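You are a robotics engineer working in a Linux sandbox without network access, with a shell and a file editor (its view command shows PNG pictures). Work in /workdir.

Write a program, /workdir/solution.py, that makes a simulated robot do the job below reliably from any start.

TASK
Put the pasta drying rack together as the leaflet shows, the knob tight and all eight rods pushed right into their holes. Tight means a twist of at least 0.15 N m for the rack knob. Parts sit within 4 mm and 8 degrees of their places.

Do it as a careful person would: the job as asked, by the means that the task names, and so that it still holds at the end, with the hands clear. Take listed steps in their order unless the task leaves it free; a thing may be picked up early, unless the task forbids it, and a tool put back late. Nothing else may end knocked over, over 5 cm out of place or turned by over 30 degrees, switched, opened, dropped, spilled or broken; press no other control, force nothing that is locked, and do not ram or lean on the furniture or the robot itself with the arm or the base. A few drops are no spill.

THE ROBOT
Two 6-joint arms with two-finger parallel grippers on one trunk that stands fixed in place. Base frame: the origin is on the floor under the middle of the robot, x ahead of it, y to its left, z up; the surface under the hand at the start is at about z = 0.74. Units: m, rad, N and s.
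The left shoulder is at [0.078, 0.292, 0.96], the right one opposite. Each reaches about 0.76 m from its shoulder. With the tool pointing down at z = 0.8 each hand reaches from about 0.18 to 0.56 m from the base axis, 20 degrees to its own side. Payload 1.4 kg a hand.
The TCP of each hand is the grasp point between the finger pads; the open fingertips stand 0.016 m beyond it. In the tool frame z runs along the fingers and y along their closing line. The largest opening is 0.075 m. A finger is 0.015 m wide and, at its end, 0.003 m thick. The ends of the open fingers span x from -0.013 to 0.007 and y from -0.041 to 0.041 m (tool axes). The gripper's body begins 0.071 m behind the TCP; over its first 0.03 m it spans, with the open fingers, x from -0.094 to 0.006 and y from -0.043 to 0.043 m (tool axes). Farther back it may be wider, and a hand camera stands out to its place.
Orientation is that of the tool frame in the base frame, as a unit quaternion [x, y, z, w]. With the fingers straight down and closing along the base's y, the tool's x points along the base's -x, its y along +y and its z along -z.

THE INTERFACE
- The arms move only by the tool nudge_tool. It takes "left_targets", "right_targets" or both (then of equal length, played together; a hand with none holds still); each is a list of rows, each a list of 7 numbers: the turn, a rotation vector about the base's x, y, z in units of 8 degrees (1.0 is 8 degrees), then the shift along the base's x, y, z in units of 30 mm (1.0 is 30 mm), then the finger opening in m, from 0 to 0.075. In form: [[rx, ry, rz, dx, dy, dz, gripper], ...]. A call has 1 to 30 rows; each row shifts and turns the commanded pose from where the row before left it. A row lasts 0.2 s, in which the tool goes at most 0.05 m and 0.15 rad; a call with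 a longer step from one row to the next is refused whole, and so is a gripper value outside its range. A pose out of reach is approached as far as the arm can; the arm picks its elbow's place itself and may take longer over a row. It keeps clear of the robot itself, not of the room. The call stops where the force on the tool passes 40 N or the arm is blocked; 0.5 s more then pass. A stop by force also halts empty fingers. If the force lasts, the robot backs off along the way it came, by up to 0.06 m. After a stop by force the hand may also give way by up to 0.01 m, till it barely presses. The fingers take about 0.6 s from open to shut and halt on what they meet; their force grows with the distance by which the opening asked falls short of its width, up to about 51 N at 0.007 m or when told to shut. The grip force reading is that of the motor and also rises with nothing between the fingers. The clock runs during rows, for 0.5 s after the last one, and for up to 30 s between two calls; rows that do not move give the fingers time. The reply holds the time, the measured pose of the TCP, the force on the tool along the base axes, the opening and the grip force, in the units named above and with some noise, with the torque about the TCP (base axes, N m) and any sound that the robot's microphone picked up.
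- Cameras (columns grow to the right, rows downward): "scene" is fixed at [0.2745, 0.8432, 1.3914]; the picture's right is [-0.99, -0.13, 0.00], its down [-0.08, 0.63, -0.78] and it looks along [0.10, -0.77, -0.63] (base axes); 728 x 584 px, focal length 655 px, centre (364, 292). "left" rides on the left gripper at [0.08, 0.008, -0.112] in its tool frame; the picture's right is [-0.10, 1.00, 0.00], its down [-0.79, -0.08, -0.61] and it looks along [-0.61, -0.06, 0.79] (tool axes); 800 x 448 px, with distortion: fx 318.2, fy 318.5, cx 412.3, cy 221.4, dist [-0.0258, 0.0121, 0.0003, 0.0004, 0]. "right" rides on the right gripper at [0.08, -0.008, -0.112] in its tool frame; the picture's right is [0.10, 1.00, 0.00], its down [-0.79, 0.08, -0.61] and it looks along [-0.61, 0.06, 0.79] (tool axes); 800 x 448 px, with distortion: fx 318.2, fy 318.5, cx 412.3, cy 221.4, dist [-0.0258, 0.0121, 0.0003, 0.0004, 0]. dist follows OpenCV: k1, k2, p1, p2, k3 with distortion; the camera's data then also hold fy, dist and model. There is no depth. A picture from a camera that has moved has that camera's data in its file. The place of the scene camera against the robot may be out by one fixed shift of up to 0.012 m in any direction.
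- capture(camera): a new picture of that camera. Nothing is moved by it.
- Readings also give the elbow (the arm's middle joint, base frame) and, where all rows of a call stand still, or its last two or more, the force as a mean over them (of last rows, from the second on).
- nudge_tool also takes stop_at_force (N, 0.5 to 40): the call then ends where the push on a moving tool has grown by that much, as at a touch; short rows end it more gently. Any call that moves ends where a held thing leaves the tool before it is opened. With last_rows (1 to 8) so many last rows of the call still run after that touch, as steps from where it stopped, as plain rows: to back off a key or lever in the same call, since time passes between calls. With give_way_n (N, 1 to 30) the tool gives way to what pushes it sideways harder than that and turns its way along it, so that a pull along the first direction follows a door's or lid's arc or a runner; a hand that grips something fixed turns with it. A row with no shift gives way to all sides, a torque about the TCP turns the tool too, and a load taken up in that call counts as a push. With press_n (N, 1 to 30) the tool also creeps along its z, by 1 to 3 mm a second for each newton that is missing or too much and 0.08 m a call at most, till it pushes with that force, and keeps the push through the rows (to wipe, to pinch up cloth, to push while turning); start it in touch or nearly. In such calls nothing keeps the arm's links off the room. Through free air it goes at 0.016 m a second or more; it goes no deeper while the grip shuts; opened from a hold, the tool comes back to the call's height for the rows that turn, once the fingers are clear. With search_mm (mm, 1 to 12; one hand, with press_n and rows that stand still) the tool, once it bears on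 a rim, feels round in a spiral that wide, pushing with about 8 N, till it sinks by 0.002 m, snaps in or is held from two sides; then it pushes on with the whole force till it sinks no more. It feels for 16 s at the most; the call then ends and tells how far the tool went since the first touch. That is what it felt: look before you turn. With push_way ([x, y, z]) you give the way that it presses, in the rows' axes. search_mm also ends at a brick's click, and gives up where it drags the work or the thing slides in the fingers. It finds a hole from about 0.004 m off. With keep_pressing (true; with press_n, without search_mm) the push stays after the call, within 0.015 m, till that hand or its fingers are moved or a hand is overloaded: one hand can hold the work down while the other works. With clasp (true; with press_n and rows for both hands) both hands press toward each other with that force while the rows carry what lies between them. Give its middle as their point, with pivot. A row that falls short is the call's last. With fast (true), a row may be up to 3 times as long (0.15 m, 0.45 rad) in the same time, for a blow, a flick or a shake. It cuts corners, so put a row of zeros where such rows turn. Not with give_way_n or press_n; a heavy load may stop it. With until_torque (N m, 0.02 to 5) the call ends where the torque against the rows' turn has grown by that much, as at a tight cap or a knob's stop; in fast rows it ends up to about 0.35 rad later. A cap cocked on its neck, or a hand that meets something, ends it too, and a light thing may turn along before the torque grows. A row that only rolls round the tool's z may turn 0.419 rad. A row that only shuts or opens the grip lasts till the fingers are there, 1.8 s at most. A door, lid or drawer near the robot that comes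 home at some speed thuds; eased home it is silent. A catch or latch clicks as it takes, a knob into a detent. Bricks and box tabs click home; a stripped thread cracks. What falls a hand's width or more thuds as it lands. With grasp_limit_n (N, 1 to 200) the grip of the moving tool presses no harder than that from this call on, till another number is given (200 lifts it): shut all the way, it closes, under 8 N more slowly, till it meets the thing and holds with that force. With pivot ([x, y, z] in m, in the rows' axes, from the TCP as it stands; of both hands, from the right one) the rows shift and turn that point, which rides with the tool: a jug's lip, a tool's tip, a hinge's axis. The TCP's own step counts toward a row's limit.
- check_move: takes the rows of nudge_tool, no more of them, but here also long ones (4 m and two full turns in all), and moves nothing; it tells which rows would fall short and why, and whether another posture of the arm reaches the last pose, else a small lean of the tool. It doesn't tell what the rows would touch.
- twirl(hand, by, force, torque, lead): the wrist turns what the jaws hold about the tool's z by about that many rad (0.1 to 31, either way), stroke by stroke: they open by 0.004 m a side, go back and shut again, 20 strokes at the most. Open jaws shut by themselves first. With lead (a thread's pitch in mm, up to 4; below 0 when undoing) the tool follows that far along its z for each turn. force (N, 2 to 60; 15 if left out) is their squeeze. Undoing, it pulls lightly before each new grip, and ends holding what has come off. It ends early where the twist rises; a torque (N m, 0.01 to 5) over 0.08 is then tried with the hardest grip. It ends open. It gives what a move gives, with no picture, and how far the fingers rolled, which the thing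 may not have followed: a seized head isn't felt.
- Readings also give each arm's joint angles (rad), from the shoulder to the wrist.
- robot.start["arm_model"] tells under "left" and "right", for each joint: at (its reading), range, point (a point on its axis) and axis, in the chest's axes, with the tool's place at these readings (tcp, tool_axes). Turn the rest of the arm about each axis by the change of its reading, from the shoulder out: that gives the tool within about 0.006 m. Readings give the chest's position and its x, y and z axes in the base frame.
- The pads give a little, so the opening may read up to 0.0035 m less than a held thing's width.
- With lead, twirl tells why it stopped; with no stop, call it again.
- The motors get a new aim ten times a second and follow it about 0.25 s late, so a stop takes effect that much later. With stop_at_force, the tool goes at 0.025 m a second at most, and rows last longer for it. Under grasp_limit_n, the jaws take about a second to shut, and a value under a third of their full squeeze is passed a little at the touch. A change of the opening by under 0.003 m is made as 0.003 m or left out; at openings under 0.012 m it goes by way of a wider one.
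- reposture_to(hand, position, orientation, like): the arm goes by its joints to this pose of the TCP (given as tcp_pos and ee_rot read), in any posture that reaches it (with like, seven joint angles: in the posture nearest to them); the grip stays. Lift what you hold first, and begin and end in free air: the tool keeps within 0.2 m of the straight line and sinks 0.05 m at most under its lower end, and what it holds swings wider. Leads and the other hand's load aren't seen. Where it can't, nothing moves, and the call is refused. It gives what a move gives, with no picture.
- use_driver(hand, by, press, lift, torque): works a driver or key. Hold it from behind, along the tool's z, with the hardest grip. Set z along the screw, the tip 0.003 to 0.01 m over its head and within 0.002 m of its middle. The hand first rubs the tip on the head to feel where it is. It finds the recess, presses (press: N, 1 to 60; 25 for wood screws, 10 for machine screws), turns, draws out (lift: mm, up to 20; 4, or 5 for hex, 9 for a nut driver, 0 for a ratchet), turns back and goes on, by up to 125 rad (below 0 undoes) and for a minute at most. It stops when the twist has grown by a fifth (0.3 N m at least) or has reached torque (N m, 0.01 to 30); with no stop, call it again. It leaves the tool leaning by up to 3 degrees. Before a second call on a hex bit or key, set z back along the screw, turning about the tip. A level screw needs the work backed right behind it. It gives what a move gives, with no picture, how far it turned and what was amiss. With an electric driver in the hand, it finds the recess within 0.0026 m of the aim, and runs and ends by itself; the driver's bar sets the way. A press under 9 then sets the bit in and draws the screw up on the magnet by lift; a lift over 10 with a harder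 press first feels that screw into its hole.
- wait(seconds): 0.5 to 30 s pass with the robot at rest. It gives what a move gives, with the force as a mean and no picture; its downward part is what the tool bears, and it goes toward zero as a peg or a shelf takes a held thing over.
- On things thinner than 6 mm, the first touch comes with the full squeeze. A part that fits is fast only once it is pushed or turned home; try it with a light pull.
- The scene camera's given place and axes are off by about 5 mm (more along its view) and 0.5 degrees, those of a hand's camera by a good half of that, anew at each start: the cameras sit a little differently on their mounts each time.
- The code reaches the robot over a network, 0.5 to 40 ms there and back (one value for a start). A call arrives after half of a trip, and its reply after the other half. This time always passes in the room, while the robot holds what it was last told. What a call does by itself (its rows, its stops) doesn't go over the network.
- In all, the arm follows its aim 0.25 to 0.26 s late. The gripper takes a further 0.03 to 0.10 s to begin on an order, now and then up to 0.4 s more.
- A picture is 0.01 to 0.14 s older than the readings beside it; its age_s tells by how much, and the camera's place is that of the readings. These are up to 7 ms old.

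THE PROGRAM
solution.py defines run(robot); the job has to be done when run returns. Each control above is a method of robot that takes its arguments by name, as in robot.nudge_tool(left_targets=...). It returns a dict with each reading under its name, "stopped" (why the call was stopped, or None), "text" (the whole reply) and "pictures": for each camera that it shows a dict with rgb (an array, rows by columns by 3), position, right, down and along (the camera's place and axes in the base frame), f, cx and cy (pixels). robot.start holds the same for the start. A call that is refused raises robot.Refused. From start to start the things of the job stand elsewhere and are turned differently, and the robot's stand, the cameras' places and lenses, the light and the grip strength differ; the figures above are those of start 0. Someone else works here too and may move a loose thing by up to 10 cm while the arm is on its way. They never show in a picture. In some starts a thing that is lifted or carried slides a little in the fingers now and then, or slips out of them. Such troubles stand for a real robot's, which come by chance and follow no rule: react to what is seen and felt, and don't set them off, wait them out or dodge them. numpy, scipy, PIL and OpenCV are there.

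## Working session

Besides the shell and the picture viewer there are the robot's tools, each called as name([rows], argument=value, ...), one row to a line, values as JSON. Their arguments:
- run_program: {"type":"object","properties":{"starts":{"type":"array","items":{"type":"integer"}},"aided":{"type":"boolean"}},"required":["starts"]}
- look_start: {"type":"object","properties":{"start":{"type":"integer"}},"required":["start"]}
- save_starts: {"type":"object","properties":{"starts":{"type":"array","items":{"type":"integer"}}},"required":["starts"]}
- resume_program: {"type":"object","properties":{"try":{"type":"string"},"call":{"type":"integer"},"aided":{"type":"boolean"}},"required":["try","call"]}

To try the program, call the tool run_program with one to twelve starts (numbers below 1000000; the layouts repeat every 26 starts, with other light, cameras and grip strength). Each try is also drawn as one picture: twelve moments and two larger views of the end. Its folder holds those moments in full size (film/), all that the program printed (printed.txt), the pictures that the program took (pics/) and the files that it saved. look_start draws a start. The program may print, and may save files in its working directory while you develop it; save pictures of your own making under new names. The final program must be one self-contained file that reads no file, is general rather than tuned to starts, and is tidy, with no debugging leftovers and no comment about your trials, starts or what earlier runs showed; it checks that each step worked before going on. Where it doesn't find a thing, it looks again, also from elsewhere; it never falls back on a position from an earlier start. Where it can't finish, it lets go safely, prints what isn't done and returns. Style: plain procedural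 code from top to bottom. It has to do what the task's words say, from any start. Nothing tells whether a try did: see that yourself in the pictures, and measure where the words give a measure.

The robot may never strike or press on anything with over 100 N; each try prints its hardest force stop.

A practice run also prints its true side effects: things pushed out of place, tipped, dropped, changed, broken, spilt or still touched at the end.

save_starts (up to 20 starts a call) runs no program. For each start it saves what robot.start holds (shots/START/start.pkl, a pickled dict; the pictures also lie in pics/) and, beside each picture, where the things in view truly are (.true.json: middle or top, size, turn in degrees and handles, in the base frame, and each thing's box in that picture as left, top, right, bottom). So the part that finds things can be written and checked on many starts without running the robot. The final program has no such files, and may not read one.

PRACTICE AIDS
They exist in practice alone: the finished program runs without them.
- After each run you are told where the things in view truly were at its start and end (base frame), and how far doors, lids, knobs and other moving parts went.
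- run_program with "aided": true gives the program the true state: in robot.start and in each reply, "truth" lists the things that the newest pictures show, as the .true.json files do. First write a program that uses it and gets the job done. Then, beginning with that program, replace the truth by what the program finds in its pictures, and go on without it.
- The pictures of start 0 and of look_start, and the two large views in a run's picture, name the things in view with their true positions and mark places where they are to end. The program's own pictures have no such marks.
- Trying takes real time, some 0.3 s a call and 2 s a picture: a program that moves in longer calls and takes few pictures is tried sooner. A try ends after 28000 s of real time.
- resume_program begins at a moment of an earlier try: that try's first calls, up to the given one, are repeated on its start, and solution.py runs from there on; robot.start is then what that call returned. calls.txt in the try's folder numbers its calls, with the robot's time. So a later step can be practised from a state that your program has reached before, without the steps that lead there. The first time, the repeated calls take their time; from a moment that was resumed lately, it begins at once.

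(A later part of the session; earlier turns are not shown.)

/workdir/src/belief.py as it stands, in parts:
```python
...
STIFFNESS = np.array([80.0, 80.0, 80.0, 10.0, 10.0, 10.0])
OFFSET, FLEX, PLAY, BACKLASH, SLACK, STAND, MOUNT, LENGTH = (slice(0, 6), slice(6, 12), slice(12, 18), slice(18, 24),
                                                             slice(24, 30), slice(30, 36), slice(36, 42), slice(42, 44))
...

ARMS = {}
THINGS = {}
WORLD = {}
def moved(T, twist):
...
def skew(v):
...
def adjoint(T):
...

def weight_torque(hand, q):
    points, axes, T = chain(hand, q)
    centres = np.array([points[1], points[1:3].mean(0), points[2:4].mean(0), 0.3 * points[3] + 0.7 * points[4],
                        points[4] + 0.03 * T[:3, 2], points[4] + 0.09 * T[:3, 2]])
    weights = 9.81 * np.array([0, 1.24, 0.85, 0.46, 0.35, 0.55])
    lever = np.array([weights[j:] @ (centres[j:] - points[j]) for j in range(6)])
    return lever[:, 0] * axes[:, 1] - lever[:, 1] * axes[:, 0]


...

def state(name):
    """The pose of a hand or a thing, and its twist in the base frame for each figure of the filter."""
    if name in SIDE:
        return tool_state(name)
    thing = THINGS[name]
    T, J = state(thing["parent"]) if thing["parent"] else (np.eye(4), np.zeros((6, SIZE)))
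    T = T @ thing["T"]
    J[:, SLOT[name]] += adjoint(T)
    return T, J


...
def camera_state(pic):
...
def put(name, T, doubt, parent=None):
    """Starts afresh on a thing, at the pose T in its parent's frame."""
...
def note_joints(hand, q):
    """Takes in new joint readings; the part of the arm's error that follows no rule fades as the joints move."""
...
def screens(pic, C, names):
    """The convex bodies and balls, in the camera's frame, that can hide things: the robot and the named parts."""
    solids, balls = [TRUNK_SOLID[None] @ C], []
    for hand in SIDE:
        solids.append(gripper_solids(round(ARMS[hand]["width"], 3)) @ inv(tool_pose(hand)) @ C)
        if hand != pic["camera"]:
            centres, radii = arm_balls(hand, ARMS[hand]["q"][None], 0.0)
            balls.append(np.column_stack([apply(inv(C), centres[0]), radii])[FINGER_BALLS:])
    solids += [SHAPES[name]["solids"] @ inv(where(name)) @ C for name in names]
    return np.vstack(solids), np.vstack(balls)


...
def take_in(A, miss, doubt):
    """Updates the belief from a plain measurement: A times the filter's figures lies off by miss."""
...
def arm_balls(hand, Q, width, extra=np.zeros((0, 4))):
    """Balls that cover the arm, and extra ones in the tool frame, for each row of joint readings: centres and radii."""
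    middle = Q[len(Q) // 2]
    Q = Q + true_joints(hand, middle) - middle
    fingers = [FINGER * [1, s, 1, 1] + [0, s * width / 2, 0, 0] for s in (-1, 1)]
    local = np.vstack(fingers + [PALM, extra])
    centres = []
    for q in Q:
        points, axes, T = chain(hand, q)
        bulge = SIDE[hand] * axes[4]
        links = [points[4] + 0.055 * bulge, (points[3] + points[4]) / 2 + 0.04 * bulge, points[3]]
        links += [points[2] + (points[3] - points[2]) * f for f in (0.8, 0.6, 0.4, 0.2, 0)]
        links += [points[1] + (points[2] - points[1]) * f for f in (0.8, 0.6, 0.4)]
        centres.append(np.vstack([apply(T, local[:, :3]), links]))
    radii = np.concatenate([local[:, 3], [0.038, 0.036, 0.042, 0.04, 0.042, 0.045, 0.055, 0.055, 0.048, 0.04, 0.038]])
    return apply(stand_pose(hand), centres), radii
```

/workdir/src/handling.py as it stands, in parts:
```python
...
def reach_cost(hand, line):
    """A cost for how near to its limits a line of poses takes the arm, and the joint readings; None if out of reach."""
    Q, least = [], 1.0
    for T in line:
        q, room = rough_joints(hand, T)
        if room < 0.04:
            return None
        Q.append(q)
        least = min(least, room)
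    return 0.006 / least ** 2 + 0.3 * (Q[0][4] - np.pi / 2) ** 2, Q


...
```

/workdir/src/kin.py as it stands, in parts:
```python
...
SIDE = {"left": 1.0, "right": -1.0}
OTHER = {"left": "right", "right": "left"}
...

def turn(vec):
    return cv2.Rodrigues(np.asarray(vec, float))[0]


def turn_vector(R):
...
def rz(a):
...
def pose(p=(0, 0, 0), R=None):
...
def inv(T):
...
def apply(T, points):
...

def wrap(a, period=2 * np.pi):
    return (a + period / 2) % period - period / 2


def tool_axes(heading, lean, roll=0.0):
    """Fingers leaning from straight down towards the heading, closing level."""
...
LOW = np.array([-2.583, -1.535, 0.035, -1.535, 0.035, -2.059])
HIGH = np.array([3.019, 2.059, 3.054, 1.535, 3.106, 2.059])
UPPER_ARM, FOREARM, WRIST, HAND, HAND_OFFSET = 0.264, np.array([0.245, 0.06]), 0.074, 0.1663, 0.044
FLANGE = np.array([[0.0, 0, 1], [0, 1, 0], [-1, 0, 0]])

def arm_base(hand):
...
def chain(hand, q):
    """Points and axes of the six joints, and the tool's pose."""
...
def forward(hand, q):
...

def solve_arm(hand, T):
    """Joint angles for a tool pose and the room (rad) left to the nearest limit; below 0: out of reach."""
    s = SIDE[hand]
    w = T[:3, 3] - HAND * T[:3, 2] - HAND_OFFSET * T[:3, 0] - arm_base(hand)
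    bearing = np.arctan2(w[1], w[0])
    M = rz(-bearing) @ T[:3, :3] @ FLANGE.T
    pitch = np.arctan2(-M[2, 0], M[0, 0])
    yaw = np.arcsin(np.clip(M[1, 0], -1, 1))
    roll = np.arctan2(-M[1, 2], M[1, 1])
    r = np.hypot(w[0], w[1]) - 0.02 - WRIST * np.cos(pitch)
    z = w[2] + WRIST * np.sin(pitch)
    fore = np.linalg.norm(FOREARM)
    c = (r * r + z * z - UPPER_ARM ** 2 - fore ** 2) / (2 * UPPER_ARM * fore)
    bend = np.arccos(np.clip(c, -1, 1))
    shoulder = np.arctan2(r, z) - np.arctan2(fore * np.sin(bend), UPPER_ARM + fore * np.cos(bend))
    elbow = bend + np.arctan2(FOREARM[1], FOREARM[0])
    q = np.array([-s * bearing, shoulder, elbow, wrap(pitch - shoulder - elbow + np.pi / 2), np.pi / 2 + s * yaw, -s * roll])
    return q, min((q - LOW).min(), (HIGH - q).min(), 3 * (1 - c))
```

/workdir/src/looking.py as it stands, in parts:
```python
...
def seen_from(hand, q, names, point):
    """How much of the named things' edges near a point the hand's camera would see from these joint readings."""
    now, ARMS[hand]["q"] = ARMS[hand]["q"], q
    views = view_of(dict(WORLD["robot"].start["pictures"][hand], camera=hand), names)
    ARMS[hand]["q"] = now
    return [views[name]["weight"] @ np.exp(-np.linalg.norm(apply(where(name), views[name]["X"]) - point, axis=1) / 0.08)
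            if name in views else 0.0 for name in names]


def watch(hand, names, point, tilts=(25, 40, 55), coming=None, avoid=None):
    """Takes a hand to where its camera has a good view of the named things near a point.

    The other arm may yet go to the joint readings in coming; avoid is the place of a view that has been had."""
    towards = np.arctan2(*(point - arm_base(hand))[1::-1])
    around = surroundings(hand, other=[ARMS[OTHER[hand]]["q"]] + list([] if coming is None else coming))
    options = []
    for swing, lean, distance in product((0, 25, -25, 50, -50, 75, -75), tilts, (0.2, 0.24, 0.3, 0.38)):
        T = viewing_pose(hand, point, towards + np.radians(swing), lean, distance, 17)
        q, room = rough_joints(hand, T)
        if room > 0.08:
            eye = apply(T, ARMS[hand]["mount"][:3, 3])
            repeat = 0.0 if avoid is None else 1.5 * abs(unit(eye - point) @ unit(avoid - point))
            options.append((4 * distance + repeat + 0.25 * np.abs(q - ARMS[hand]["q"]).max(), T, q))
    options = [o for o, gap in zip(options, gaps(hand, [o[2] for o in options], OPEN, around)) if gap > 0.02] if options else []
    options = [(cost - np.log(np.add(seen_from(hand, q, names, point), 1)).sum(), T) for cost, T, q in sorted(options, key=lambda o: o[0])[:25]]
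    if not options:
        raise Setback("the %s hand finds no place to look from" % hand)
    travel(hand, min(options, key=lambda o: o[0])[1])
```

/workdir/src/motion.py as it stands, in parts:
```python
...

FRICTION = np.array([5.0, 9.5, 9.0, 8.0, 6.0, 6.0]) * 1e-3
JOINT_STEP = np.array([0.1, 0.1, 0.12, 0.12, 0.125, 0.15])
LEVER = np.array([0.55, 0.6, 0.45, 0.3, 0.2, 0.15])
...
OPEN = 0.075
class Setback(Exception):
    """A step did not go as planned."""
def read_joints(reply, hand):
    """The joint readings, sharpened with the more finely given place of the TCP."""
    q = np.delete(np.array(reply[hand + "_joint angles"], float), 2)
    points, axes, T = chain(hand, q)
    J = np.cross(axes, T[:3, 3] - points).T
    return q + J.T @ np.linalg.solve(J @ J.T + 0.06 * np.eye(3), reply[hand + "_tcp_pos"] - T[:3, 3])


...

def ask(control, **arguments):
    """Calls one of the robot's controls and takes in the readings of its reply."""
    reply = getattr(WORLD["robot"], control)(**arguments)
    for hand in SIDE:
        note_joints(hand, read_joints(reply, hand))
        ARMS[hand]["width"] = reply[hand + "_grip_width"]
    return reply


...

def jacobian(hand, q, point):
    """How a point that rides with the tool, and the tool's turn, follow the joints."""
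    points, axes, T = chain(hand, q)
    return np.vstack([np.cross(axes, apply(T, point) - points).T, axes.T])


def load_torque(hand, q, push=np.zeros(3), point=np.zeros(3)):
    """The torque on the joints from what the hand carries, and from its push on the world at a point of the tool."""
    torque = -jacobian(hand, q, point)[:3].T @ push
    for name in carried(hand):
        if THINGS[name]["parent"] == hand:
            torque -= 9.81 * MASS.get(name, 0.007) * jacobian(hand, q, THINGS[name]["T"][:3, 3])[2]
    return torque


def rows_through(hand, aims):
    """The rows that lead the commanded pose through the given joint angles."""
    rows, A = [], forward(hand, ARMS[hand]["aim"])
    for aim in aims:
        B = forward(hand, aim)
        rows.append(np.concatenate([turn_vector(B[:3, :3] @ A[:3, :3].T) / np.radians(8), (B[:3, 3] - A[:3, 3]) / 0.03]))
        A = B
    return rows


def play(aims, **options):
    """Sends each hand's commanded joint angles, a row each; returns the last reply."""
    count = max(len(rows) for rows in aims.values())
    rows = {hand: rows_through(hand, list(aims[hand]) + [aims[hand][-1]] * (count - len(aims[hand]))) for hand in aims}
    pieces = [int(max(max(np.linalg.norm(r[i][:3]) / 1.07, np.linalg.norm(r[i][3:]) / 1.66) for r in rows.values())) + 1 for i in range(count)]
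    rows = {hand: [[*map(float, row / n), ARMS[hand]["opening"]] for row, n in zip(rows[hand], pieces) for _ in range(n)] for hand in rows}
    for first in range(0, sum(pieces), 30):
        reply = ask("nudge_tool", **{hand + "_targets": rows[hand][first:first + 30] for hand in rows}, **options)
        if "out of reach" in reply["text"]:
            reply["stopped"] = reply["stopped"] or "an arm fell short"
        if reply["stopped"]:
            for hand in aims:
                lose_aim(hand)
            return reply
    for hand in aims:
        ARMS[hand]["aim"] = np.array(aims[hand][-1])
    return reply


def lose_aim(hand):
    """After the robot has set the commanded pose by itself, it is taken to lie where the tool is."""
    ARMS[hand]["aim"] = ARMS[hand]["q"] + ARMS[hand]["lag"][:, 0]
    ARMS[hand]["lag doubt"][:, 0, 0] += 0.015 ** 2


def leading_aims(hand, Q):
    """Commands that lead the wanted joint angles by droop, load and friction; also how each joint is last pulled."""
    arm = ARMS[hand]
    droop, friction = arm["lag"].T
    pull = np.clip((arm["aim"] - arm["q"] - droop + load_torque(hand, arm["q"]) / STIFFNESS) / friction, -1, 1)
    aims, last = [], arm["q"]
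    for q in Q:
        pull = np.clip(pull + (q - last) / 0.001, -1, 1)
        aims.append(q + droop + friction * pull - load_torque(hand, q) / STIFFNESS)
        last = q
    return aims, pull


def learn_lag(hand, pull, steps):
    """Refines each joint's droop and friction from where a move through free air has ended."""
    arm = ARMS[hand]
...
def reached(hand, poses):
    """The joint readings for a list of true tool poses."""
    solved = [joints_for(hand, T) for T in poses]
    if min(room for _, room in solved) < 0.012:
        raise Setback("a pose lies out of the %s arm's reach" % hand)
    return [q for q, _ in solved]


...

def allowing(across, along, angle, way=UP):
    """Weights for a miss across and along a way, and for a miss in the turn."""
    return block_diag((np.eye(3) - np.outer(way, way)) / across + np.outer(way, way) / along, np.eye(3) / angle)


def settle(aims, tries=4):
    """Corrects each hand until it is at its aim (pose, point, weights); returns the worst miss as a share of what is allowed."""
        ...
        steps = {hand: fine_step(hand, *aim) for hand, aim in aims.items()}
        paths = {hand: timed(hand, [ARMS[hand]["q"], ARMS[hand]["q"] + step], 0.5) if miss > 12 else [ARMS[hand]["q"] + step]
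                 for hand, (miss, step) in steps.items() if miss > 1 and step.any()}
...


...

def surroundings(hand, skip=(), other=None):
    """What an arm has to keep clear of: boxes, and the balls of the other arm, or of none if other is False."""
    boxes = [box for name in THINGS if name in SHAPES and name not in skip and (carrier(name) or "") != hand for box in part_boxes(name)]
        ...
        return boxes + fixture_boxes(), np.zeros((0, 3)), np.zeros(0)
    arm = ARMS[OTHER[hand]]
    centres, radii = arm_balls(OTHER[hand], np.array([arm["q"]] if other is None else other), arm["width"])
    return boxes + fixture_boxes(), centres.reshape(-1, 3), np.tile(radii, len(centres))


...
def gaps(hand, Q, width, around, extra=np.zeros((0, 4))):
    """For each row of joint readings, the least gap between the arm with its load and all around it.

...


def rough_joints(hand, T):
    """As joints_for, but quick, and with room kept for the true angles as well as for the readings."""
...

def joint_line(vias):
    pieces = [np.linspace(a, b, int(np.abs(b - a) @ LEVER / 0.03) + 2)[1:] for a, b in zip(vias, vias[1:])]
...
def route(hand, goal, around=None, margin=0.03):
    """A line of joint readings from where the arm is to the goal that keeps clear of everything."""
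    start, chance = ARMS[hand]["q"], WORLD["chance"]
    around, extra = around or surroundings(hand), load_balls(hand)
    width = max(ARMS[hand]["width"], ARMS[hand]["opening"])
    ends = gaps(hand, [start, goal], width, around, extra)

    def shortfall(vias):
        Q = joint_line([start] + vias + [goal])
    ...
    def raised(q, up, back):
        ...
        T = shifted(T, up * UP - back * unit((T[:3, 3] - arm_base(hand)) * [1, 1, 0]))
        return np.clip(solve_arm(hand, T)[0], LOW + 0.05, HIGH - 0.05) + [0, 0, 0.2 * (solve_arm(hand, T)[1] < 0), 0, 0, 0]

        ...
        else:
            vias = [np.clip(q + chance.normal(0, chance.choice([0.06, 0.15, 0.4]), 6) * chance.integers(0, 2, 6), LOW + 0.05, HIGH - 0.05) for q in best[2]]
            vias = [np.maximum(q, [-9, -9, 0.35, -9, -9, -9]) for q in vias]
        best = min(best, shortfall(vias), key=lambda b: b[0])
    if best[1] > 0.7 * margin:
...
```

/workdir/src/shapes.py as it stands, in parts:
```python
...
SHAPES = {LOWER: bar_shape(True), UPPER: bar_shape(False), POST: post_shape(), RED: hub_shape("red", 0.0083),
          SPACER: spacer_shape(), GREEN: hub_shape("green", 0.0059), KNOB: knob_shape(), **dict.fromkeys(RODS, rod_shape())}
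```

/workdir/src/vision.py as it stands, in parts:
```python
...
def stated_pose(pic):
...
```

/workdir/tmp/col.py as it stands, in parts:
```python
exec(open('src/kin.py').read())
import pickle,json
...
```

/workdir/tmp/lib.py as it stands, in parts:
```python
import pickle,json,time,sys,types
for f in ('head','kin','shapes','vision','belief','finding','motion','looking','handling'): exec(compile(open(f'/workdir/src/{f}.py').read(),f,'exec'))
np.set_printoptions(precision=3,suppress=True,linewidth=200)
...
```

```bash
cd /workdir; mkdir -p old && cp -r src old/src_v1
python3 - <<'E'
s=open('src/kin.py').read()
s=s.replace("FLANGE = np","STRAIGHT = np.arctan2(FOREARM[1], FOREARM[0])\nFLANGE = np",1)
s=s.replace("elbow = bend + np.arctan2(FOREARM[1], FOREARM[0])","elbow = bend + STRAIGHT")
s=s.replace('''def solve_arm(hand, T):''','''def jacobian(hand, q, point=(0, 0, 0)):
    """How a point that rides with the tool, and the tool's turn, follow the joints."""
    points, axes, T = chain(hand, q)
    return np.vstack([cross(axes, apply(T, point) - points).T, axes.T])


def solve_arm(hand, T):''')
s=s.replace('''def turn(vec):''','''def cross(a, b):
    return a[..., [1, 2, 0]] * b[..., [2, 0, 1]] - a[..., [2, 0, 1]] * b[..., [1, 2, 0]]


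def turn(vec):''')
s=s.replace('''def wrap(a''','''def displaced(T, step):
    """A pose shifted and turned about its own origin, along the base's axes."""
    return pose(T[:3, 3] + step[:3], turn(step[3:]) @ T[:3, :3])


def step_between(A, B):
    return np.concatenate([B[:3, 3] - A[:3, 3], turn_vector(B[:3, :3] @ A[:3, :3].T)])


def wrap(a''')
open('src/kin.py','w').write(s)

s=open('src/belief.py').read()
a=s.index('OFFSET, FLEX'); b=s.index('ARMS = {}')
s=s[:a]+'''OFFSET, FLEX, PLAY, BACKLASH, SLACK, TRIM, STAND, MOUNT = (slice(0, 6), slice(6, 12), slice(12, 18), slice(18, 24),
                                                           slice(24, 30), slice(30, 33), slice(33, 39), slice(39, 45))
SLACK_SIZE = np.array([0.8, 0.5, 0.5, 1.1, 1.1, 1.1]) * 1e-3
ARM_ERRORS = 1e-3 * np.concatenate([np.zeros(6), [0, 0.8, 0.5, 7, 7, 0], [0, 0, 0, 1, 2, 0], [-2.5, -0.4, -0.1, -0.1, -0.6, -0.5], np.zeros(21)])
ARM_DOUBT = 1e-3 * np.concatenate([[15, 15, 15, 55, 50, 50], [0.5, 0.7, 1, 5, 6, 3], [0, 0, 0, 1.5, 1.5, 1], [1.2, 0.4, 0.3, 0.5, 0.5, 0.5],
                                   1e3 * SLACK_SIZE, [5, 5, 5], [2.5, 2.5, 2.5, 12, 12, 5], [2.5, 2.5, 4.5, 6, 6, 6]])
NAMES = ["scene"] + list(SHAPES)
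SLOT = {hand: slice(45 * i, 45 * i + 45) for i, hand in enumerate(SIDE)}
SLOT.update({name: slice(90 + 6 * i, 96 + 6 * i) for i, name in enumerate(NAMES)})
SIZE = 90 + 6 * len(NAMES)

'''+s[b:]
a=s.index('def weight_torque'); b=s.index('def state(name)')
s=s[:a]+'''def arm_doubt(hand):
    """The covariance of an arm's error figures; its trim about cancels what the others do to the fingertips over the table."""
    T = pose([0.38, 0.2 * SIDE[hand], 0.85], tool_axes(-0.3 * SIDE[hand], 0))
    A = np.eye(45)
    A[TRIM, OFFSET] = -jacobian(hand, solve_arm(hand, T)[0])[:3]
    A[TRIM, STAND][:, 3:] = skew(T[:3, 3] - arm_base(hand))
    return A @ np.diag(ARM_DOUBT ** 2) @ A.T


def error_terms(hand, q):
    """The matrix that turns an arm's error figures into the difference between true and read joint angles.

    The trim is a fixed shift of the TCP that the joints make up, which takes much of them where the elbow is nearly straight."""
    points, axes, T = chain(hand, q)
    centres = np.array([points[1], points[1:3].mean(0), points[2:4].mean(0), 0.3 * points[3] + 0.7 * points[4],
                        points[4] + 0.03 * T[:3, 2], points[4] + 0.09 * T[:3, 2]])
    weights = np.triu(np.tile(9.81 * np.array([0, 1.24, 0.85, 0.46, 0.35, 0.55]), (6, 1)))
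    torque = cross(weights @ centres - weights.sum(1)[:, None] * points, axes)[:, 2] + ARMS[hand]["load"]
    J = np.vstack([cross(axes, T[:3, 3] - points).T, axes.T])
    terms = [np.diag(d) for d in (np.ones(6), torque - [0, 9, 4.2, 0, 0, 0], np.tanh(torque / 0.06), ARMS[hand]["way"], np.ones(6))]
    return np.hstack(terms + [np.linalg.solve(J.T @ J + 1e-4 * np.eye(6), J[:3].T)])


def true_joints(hand, q=None):
    q = ARMS[hand]["q"] if q is None else q
    return q + error_terms(hand, q) @ ARMS[hand]["errors"][:33]


def readings_for(hand, rows):
    """The joint readings for each row of true joint angles."""
    found, gap = [], np.zeros(6)
    for true in rows:
        q = true - gap
        for _ in range(25):
            miss = true - true_joints(hand, q)
            q = np.maximum(q + miss, [-9, -9, STRAIGHT + 0.25, -9, -9, -9])
            if np.abs(miss).max() < 2e-4:
                break
        gap = true - q
        found.append(q)
    return np.array(found)


def stand_pose(hand):
    return moved(pose(arm_base(hand)), ARMS[hand]["errors"][STAND]) @ pose(-arm_base(hand))


def tool_state(hand):
    """The true pose of the tool, and its twist in the base frame for each figure of the filter."""
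    q, stand = ARMS[hand]["q"], stand_pose(hand)
    terms = error_terms(hand, q)
    points, axes, T = chain(hand, q + terms @ ARMS[hand]["errors"][:33])
    J = np.zeros((6, SIZE))
    J[:, SLOT[hand]][:, :33] = adjoint(stand) @ np.vstack([cross(points, axes).T, axes.T]) @ terms
    J[:, SLOT[hand]][:, STAND] = adjoint(pose(arm_base(hand)))
    return stand @ T, J


def tool_pose(hand):
    return stand_pose(hand) @ forward(hand, true_joints(hand))


def joints_for(hand, T):
    """The true joint angles for a pose of the tool, and the room left to the limits of these and of their readings."""
    true, room = solve_arm(hand, inv(stand_pose(hand)) @ T)
    if room < 0:
        return true, room
    inward = max(0.0, -ARMS[hand]["errors"][TRIM] @ rz(-SIDE[hand] * true[0])[:, 0]) / 0.129
    read_bend = max(0.3, 1.24 * np.sqrt(inward))
    spare = true[2] - STRAIGHT - read_bend - inward / read_bend
    room = min((true - LOW).min(), (HIGH - true).min())
    if room < 0.35 and spare > -0.04:
        q = 2 * true - true_joints(hand, true)
        room = min(room, (q - LOW).min(), (HIGH - q).min())
    return true, min(room, 0.04 + min(spare, 0.25 * spare))


'''+s[b:]
s=s.replace('''arm_balls(hand, ARMS[hand]["q"][None], 0.0)''','''arm_balls(hand, [true_joints(hand)], 0.0)''')
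s=s.replace('''for each row of joint readings: centres and radii."""
    middle = Q[len(Q) // 2]
    Q = Q + true_joints(hand, middle) - middle
''','''for each row of joint angles: centres and radii."""
''')
open('src/belief.py','w').write(s)

s=open('src/motion.py').read()
s=s.replace("FRICTION = np.array([5.0, 9.5, 9.0, 8.0, 6.0, 6.0]) * 1e-3","FRICTION = np.array([4.0, 11.0, 7.5, 5.5, 6.0, 4.7]) * 1e-3")
s=s.replace("JOINT_STEP = np.array([0.1, 0.1, 0.12, 0.12, 0.125, 0.15])","JOINT_STEP = np.array([0.12, 0.14, 0.16, 0.14, 0.15, 0.2])")
a=s.index('    points, axes, T = chain(hand, q)\n    J = np.cross'); b=s.index('def ask(')
s=s[:a]+'''    J = jacobian(hand, q)[:3]
    return q + J.T @ np.linalg.solve(J @ J.T + 0.06 * np.eye(3), reply[hand + "_tcp_pos"] - forward(hand, q)[:3, 3])


def begin(robot):
    start = robot.start
    WORLD.update({"robot": robot, "P": np.zeros((SIZE, SIZE)), "table tint": {}, "scores": {}, "rests": [], "leaflet": None,
                  "chance": np.random.default_rng(1)})
    THINGS.clear()
    for hand in SIDE:
        q = read_joints(start, hand)
        ARMS[hand] = {"q": q, "aim": forward(hand, q), "errors": ARM_ERRORS.copy(), "way": np.zeros(6), "load": np.zeros(6),
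                      "friction": FRICTION.copy(), "droop": np.zeros(6),
                      "lag doubt": np.diag(np.concatenate([0.25 * FRICTION, np.full(6, 0.002), np.full(6, 0.004)]) ** 2),
                      "width": start[hand + "_grip_width"], "opening": OPEN,
                      "mount": inv(forward(hand, q)) @ stated_pose(start["pictures"][hand])}
        WORLD["P"][SLOT[hand], SLOT[hand]] = arm_doubt(hand)
    put("scene", stated_pose(start["pictures"]["scene"]), [0.008] * 3 + [0.008] * 3)


'''+s[b:]
a=s.index('def jacobian'); b=s.index('def load_torque')
s=s[:a]+s[b:]
a=s.index('def rows_through'); b=s.index('def allowing')
s=s[:a]+'''def play(aims, **options):
    """Sends each hand's commanded poses, a row each; returns the last reply."""
    count = max(len(poses) for poses in aims.values())
    rows = {}
    for hand, poses in aims.items():
        poses = [ARMS[hand]["aim"]] + poses + poses[-1:] * (count - len(poses))
        rows[hand] = [np.roll(step_between(A, B), 3) / np.repeat([np.radians(8), 0.03], 3) for A, B in zip(poses, poses[1:])]
    pieces = [int(max(max(np.linalg.norm(r[i][:3]) / 1.07, np.linalg.norm(r[i][3:]) / 1.66) for r in rows.values())) + 1 for i in range(count)]
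    rows = {hand: [[*map(float, row / n), ARMS[hand]["opening"]] for row, n in zip(rows[hand], pieces) for _ in range(n)] for hand in rows}
    for first in range(0, sum(pieces), 30):
        reply = ask("nudge_tool", **{hand + "_targets": rows[hand][first:first + 30] for hand in rows}, **options)
        if "out of reach" in reply["text"]:
            reply["stopped"] = reply["stopped"] or "an arm fell short"
        if reply["stopped"]:
            for hand in aims:
                lose_aim(hand)
            return reply
    for hand in aims:
        ARMS[hand]["aim"] = aims[hand][-1]
    return reply


def lose_aim(hand):
    """After the robot has set the commanded pose by itself, it is taken to lie where the tool is."""
    ARMS[hand]["aim"] = forward(hand, ARMS[hand]["q"])
    ARMS[hand]["lag doubt"][12:, 12:] += np.diag([0.015] * 3 + [0.03] * 3) ** 2


def joint_lag(hand):
    """How far each joint is commanded beyond where it is."""
    arm = ARMS[hand]
    return np.linalg.solve(jacobian(hand, true_joints(hand)), step_between(forward(hand, arm["q"]), arm["aim"]))


def leading_aims(hand, Q):
    """Commanded poses that lead the wanted joint angles by droop, load and friction; also how each joint is last pulled."""
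    arm, last = ARMS[hand], true_joints(hand)
    pull = np.clip((joint_lag(hand) - arm["droop"] + load_torque(hand, last) / STIFFNESS) / arm["friction"], -1, 1)
    aims = []
    for q, reading in zip(Q, readings_for(hand, Q)):
        pull = np.clip(pull + (q - last) / 0.001, -1, 1)
        lead = arm["droop"] + arm["friction"] * pull - load_torque(hand, q) / STIFFNESS
        aims.append(displaced(forward(hand, reading), jacobian(hand, q) @ lead))
        last = q
    return aims, pull


def learn_lag(hand, pull, steps):
    """Refines the joints' friction and droop, and the commanded pose itself, from where a move through free air has ended."""
    arm = ARMS[hand]
    way, P = np.abs(steps).sum(0), arm["lag doubt"]
    keep = np.repeat([1, np.exp(-way.sum()), 1], 6)
    fresh = np.concatenate([0.1 * FRICTION * min(way.sum(), 1), np.sqrt(1 - keep[6:12] ** 2) * [2, 3, 4, 4, 2, 2] * 1e-3, np.full(6, 1e-4)])
    P = P * np.outer(keep, keep) + np.diag(fresh ** 2)
    guess = keep * np.concatenate([arm["friction"], arm["droop"], np.zeros(6)])
    used = (np.abs(pull) == 1) & (way > 0.0015)
    H = np.hstack([np.diag(pull), np.eye(6), np.linalg.inv(jacobian(hand, true_joints(hand)))])[used]
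    noise = 0.0013 + 0.04 * np.abs(steps[-2:]).max()
    gain = np.linalg.solve(H @ P @ H.T + noise ** 2 * np.eye(len(H)), H @ P).T
    guess = guess + gain @ ((joint_lag(hand) + arm["load"] / STIFFNESS)[used] - H @ guess)
    arm.update({"friction": np.clip(guess[:6], 0.4 * FRICTION, 2.2 * FRICTION), "droop": guess[6:12],
                "aim": displaced(arm["aim"], -guess[12:]), "lag doubt": P - gain @ H @ P})


def follow(paths, free=True):
    """Leads each hand along rows of joint angles."""
    starts = {hand: true_joints(hand) for hand in paths}
    led = {hand: leading_aims(hand, Q) for hand, Q in paths.items()}
    reply = play({hand: aims for hand, (aims, _) in led.items()})
    for hand, Q in paths.items():
        ARMS[hand]["load"] = load_torque(hand, ARMS[hand]["q"])
        if free and not reply["stopped"]:
            learn_lag(hand, led[hand][1], np.diff([starts[hand], *Q], axis=0))
    if reply["stopped"]:
        raise Setback("a move was stopped: %s" % reply["stopped"])
    return reply


def timed(hand, Q, pace=1.0):
    """Rows along a line of joint angles that start and end gently, and over which the joints' errors change slowly."""
    poses = [forward(hand, q) for q in Q]
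    steps = np.array([step_between(A, B) for A, B in zip(poses, poses[1:])])
    effort = np.max([np.linalg.norm(steps[:, :3], axis=1) / 0.04, np.linalg.norm(steps[:, 3:], axis=1) / 0.125,
                     np.abs(np.diff(Q, axis=0) / JOINT_STEP).max(1)], 0) / pace
    effort = np.maximum(effort, np.abs(np.diff(Q - readings_for(hand, Q), axis=0)).max(1) / 0.014) + 1e-6
    along = np.concatenate([[0], np.cumsum(effort)])
    count = int(np.ceil(along[-1] + 1.4))
    steps = np.minimum(1, np.minimum(0.45 * np.arange(1, count + 1), 0.28 * np.arange(count, 0, -1)))
    return np.column_stack([np.interp(np.cumsum(steps) / steps.sum() * along[-1], along, column) for column in np.transpose(Q)])


def between(A, B, count):
    """Poses on the straight way from A to B, with both ends."""
    return [displaced(A, f * step_between(A, B)) for f in np.linspace(0, 1, count + 1)]


def reached(hand, poses):
    """The joint angles for a list of tool poses."""
    solved = [joints_for(hand, T) for T in poses]
    if min(room for _, room in solved) < 0.012:
        raise Setback("a pose lies out of the %s arm's reach" % hand)
    return [q for q, _ in solved]


def straight_rows(hand, T, pace):
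    A = tool_pose(hand)
    count = int(np.linalg.norm(step_between(A, T) / np.repeat([0.012, 0.08], 3))) + 1
    return timed(hand, [true_joints(hand)] + reached(hand, between(A, T, count)[1:]), pace)


def go_straight(hand, T, pace=0.5, free=True):
    return follow({hand: straight_rows(hand, T, pace)}, free)


def fine_step(hand, T, point, weights):
    """The joint step that best brings the tool to T, seeing that every joint that moves lands a little off.

    The point is in the tool frame; the weights turn its miss, and that of the tool's turn, into shares of what is allowed."""
    miss = weights @ step_between(tool_pose(hand) @ pose(point), T @ pose(point))
    J = weights @ jacobian(hand, true_joints(hand), point)
    best = (miss @ miss, np.zeros(6))
    for used in list(product((False, True), repeat=6))[1:]:
        K, step = J[:, list(used)], np.zeros(6)
        step[list(used)] = np.linalg.solve(K.T @ K + 50 * np.eye(K.shape[1]), K.T @ miss)
        cost = np.sum((J @ step - miss) ** 2) + 0.0012 ** 2 * np.sum(K ** 2)
        if cost < best[0] and np.abs(step[list(used)]).min() > 0.002:
            best = (cost, step)
    return np.linalg.norm(miss), best[1]


'''+s[b:]
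s=s.replace('''{hand: timed(hand, [ARMS[hand]["q"], ARMS[hand]["q"] + step], 0.5) if miss > 12 else [ARMS[hand]["q"] + step]''','''{hand: timed(hand, true_joints(hand) + [0 * step, step], 0.5) if miss > 12 else [true_joints(hand) + step]''')
s=s.replace('''    arm = ARMS[OTHER[hand]]
    centres, radii = arm_balls(OTHER[hand], np.array([arm["q"]] if other is None else other), arm["width"])''','''    centres, radii = arm_balls(OTHER[hand], [true_joints(OTHER[hand])] + list(other), ARMS[OTHER[hand]]["width"])''')
s=s.replace('def surroundings(hand, skip=(), other=None):','def surroundings(hand, skip=(), other=()):')
s=s.replace('"""What an arm has to keep clear of: boxes, and the balls of the other arm, or of none if other is False."""','"""What an arm has to keep clear of: boxes, and the balls of the other arm, as it is and at further rows of joint angles.\n\n    With other False, that arm is left out."""')
a=s.index('def rough_joints'); b=s.index('def joint_line')
s=s[:a]+s[b:]
s=s.replace('start, chance = ARMS[hand]["q"], WORLD["chance"]','start, chance = true_joints(hand), WORLD["chance"]')
s=s.replace("A line of joint readings from","A line of joint angles from").replace("For each row of joint readings, the least","For each row of joint angles, the least")
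s=s.replace('''        return np.clip(solve_arm(hand, T)[0], LOW + 0.05, HIGH - 0.05) + [0, 0, 0.2 * (solve_arm(hand, T)[1] < 0), 0, 0, 0]''','''        return np.clip(solve_arm(hand, T)[0], low, high)''')
s=s.replace('''            vias = [np.clip(q + chance.normal(0, chance.choice([0.06, 0.15, 0.4]), 6) * chance.integers(0, 2, 6), LOW + 0.05, HIGH - 0.05) for q in best[2]]
            vias = [np.maximum(q, [-9, -9, 0.35, -9, -9, -9]) for q in vias]
''','''            vias = [np.clip(q + chance.normal(0, chance.choice([0.06, 0.15, 0.4]), 6) * chance.integers(0, 2, 6), low, high) for q in best[2]]
''')
s=s.replace('''    ends = gaps(hand, [start, goal], width, around, extra)
''','''    ends = gaps(hand, [start, goal], width, around, extra)
    low, high = np.minimum(LOW + [0.2, 0.2, 1.2, 0.2, 0.2, 0.2], np.minimum(start, goal)), np.maximum(HIGH - 0.2, np.maximum(start, goal))
''')
open('src/motion.py','w').write(s)

s=open('src/looking.py').read()
s=s.replace("rough_joints","joints_for").replace('''now, ARMS[hand]["q"] = ARMS[hand]["q"], q''','''now, ARMS[hand]["q"] = ARMS[hand]["q"], readings_for(hand, [q])[0]''')
s=s.replace("would see from these joint readings","would see from these joint angles").replace("joint readings in coming","joint angles in coming")
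s=s.replace('''other=[ARMS[OTHER[hand]]["q"]] + list([] if coming is None else coming))''','''other=coming)''').replace("coming=None","coming=()")
open('src/looking.py','w').write(s)
for f in ('handling','xlib'):
    s=open(f'src/{f}.py').read().replace("rough_joints","joints_for").replace("and the joint readings;","and the joint angles;"); open(f'src/{f}.py','w').write(s)
E
cat > tmp/c7.py <<'E'
exec(open('/workdir/tmp/lib.py').read())
np.set_printoptions(precision=1)
st=pickle.load(open('/workdir/shots/0/start.pkl','rb'));begin(types.SimpleNamespace(start=st))
res,mounts,things=pickle.load(open('/workdir/tmp/cal_fit2.pkl','rb'))
G0=pose([-.0082,-.0043,0])
t0=time.time()
for k,r in enumerate(res):
    h=r[0]; note_joints(h,r[1]); ARMS[h]['way']=r[2]
    C,J=camera_state({'camera':h}); A=adjoint(pose(-C[:3,3]))@J; miss=step_between(C,G0@r[4]); S=A@WORLD['P']@A.T
    if k%44<8 or k%6==0 or k>87: print(h[0],'%.2f'%r[1][2],miss*1e3,np.sqrt(np.diag(S))*1e3)
    take_in(A,miss,[.00025]*3+[.0008]*3)
for h in SIDE: print(ARMS[h]['errors']*1e3)
h='left'; q=res[-2][1]; t=true_joints(h,q); t0=time.time(); print(t*1e3,(readings_for(h,[t])[0]-q)*1e3,time.time()-t0,joints_for(h,stand_pose(h)@forward(h,t))[1])
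E
OMP_NUM_THREADS=1 python3 tmp/c7.py
```

```text
l 2.52 [-13.8  -4.8  -4.7 -76.8 -49.4  -2. ] [12.9  9.3  9.5 65.1 50.4 48.8]
l 2.27 [-0.9 -4.2  1.7 -3.2  2.7  6.5] [2.6 2.6 2.4 6.9 7.7 6. ]
l 2.14 [ 0.1 -0.  -0.8 -1.5 -1.3 -0.1] [0.6 0.6 0.6 2.1 2.3 1.8]
l 2.14 [-0.2 -0.5  0.1 -1.5  0.4  0.7] [0.4 0.5 0.3 1.7 2.2 1.5]
l 2.09 [-0.2 -0.1  0.1  1.1 -0.2  0.8] [0.5 0.5 0.5 1.6 2.3 2.6]
l 1.67 [ 0.5  0.1  0.1 -0.   0.  -0.7] [0.5 0.7 0.4 1.4 1.7 1.6]
l 1.47 [ 0.1 -0.6 -0.3  0.1 -0.4 -1.5] [0.4 0.5 0.4 1.6 2.2 2.1]
l 1.40 [-0.6 -0.  -0.1  1.4  0.7 -0.4] [0.3 0.3 0.3 1.2 1.9 1.1]
l 1.23 [ 0.5 -0.4 -0.3 -1.4 -4.1 -0.6] [0.5 0.5 0.4 1.4 2.2 1.8]
l 1.79 [-0.1  0.1  0.1 -0.1  1.7  0.6] [0.3 0.3 0.2 0.9 1.2 1. ]
l 2.20 [ 0.   0.1  0.  -0.1  0.8 -1.5] [0.3 0.2 0.2 1.  1.3 1. ]
l 1.35 [-0.4  0.5 -0.5  2.9 -2.5 -0.2] [0.3 0.3 0.3 1.5 1.6 1.4]
l 0.83 [-0.1  0.1  0.2 -0.3 -0.3 -0.7] [0.4 0.3 0.3 1.3 1.1 1.1]
l 0.84 [ 0.5 -0.  -0.3 -0.5 -0.3 -2.1] [0.3 0.4 0.3 1.1 1.5 1.3]
r 1.68 [  7.5  -8.5  -2.7  38.9 -13.5  43.9] [ 9.2  8.7  7.7 51.8 68.2 42.4]
r 1.75 [  4.5  -1.6   1.2 -19.6   7.7   5.7] [2.9 2.  2.  8.4 6.3 5. ]
r 1.64 [-0.5  1.5  0.5  4.5 -5.5  0.1] [1.4 1.7 1.3 4.3 4.8 3.8]
r 2.13 [ 0.1 -0.   0.   0.3  2.2 -1.5] [0.9 1.  0.8 3.2 4.3 3.2]
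r 2.54 [ 0.7  0.3  1.5  0.8 -0.8  3. ] [0.6 0.9 0.9 2.8 3.3 2.7]
r 1.99 [-0.3  0.1 -0.3  0.2  0.2  0.9] [0.5 0.5 0.3 2.  2.2 1.6]
r 2.35 [-0.1 -0.8 -0.7  4.4  0.6  1.2] [0.4 0.5 0.3 2.1 1.9 1.7]
r 2.35 [-0.3  0.7 -0.1 -0.8 -1.5 -0.2] [0.3 0.3 0.3 1.5 1.3 1.5]
r 2.41 [-0.2  0.3 -0.  -1.1  0.7 -1.3] [0.4 0.4 0.3 1.4 1.7 1.8]
r 1.59 [ 0.  -0.3 -0.8 -1.4 -1.5  0.6] [0.3 0.4 0.3 1.7 1.9 1.5]
r 1.53 [-0.5 -0.4  0.3 -0.8  0.5  0.3] [0.3 0.3 0.3 1.4 1.3 1.3]
r 0.87 [-0.3 -0.2  0.3  1.  -0.3  0.6] [0.4 0.3 0.4 1.6 1.3 1.3]
r 0.92 [-0.7  0.2  0.3 -2.  -0.4 -0.7] [0.3 0.4 0.3 1.2 1.5 1.3]
r 0.86 [ 0.3 -1.1  0.3  1.   0.5 -0.7] [0.3 0.4 0.3 1.1 1.6 1.1]
l 0.57 [ 0.9 -0.1 -1.1 -1.9  4.7 -0.6] [0.6 0.5 0.3 1.2 1.6 1.1]
l 0.40 [-1.1  0.5  0.4  0.2 -2.9  0.2] [0.7 0.4 0.3 0.9 1.2 0.9]
[ -3.6  11.5   1.5 -79.6 -21.2  14.7   0.    0.8   0.4   7.2   4.6  -0.    0.    0.    0.    0.6   2.1  -0.   -2.8  -0.2  -0.1   0.   -0.7  -0.5  -0.4   0.3   0.1   0.   -0.8  -0.2 -16.7   5.1  -1.
  -2.6  -2.    3.5   0.5 -14.1   0.6  -2.2   0.2   3.3  -4.6   5.4   6.6]
[ -7.4   9.4  -1.7  32.9 -34.  -70.8   0.    0.8   0.5   6.6   8.6  -0.    0.    0.    0.    1.7   2.2  -0.   -2.6  -0.6  -0.2  -0.3  -0.7  -0.5  -0.4  -0.1   0.2  -1.1  -0.    0.6   7.4   1.9  -2.8
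  -0.1  -1.5   1.8  -2.5  -9.3  -0.9  -1.3  -0.9  -6.6  -0.7   2.3   1.3]
[  201.7  1183.5   943.4   844.7   766.2 -1273. ] [-0.  -1.9  3.9 -2.  -0.  -0. ] 0.00500798225402832 -0.007373157315721114
```

```bash
cd /workdir; ls; ls src tmp runs; wc -l src/*.py; cat build.sh
```

```text
__pycache__
build.sh
mont.py
old
pics
runs
shots
solution.py
src
start0
tmp
runs:
003_start0
004_start0
005_start0
006_start0
007_start0
008_start0
009_start0
010_start0
011_start0
012_start0
013_start0
014_start0
015_start0
016_start0
017_start0
018_start0

src:
belief.py
dev.py
dev0.py
e1.py
e2.py
finding.py
handling.py
head.py
kin.py
looking.py
motion.py
shapes.py
shapes_dev.py
vis_dev.py
vision.py
x1.py
x2.py
x3.py
x4.py
x5.py
x6.py
xlib.py

tmp:
a.png
c1.py
c2.py
c3.py
c4.py
c5.py
c6.py
c7.py
cal_fit.pkl
cal_fit2.pkl
col.py
d1.py
d2.py
d3.py
f1.py
f2.py
f3.py
f4.py
g1.py
k0.py
k1.py
lib.py
m.png
m0.png
m1.png
m2.png
o1
o2
p1.py
p2.py
p3.py
p4.py
p5.py
q1.py
r1.py
s1.py
t1.py
   412 src/belief.py
    90 src/dev.py
    45 src/dev0.py
    40 src/e1.py
    33 src/e2.py
   167 src/finding.py
   182 src/handling.py
    12 src/head.py
   139 src/kin.py
   128 src/looking.py
   307 src/motion.py
   157 src/shapes.py
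   153 src/shapes_dev.py
   138 src/vis_dev.py
   139 src/vision.py
    22 src/x1.py
    54 src/x2.py
    11 src/x3.py
    21 src/x4.py
    33 src/x5.py
    26 src/x6.py
    57 src/xlib.py
  2366 total
#!/bin/bash
# build.sh [extra src files...]
cd /workdir/src; F="head.py kin.py shapes.py vision.py belief.py finding.py motion.py looking.py handling.py"
for f in "$@"; do F="$F $f.py"; done
cat $F > ../solution.py; python3 -m py_compile ../solution.py && wc -l ../solution.py
```

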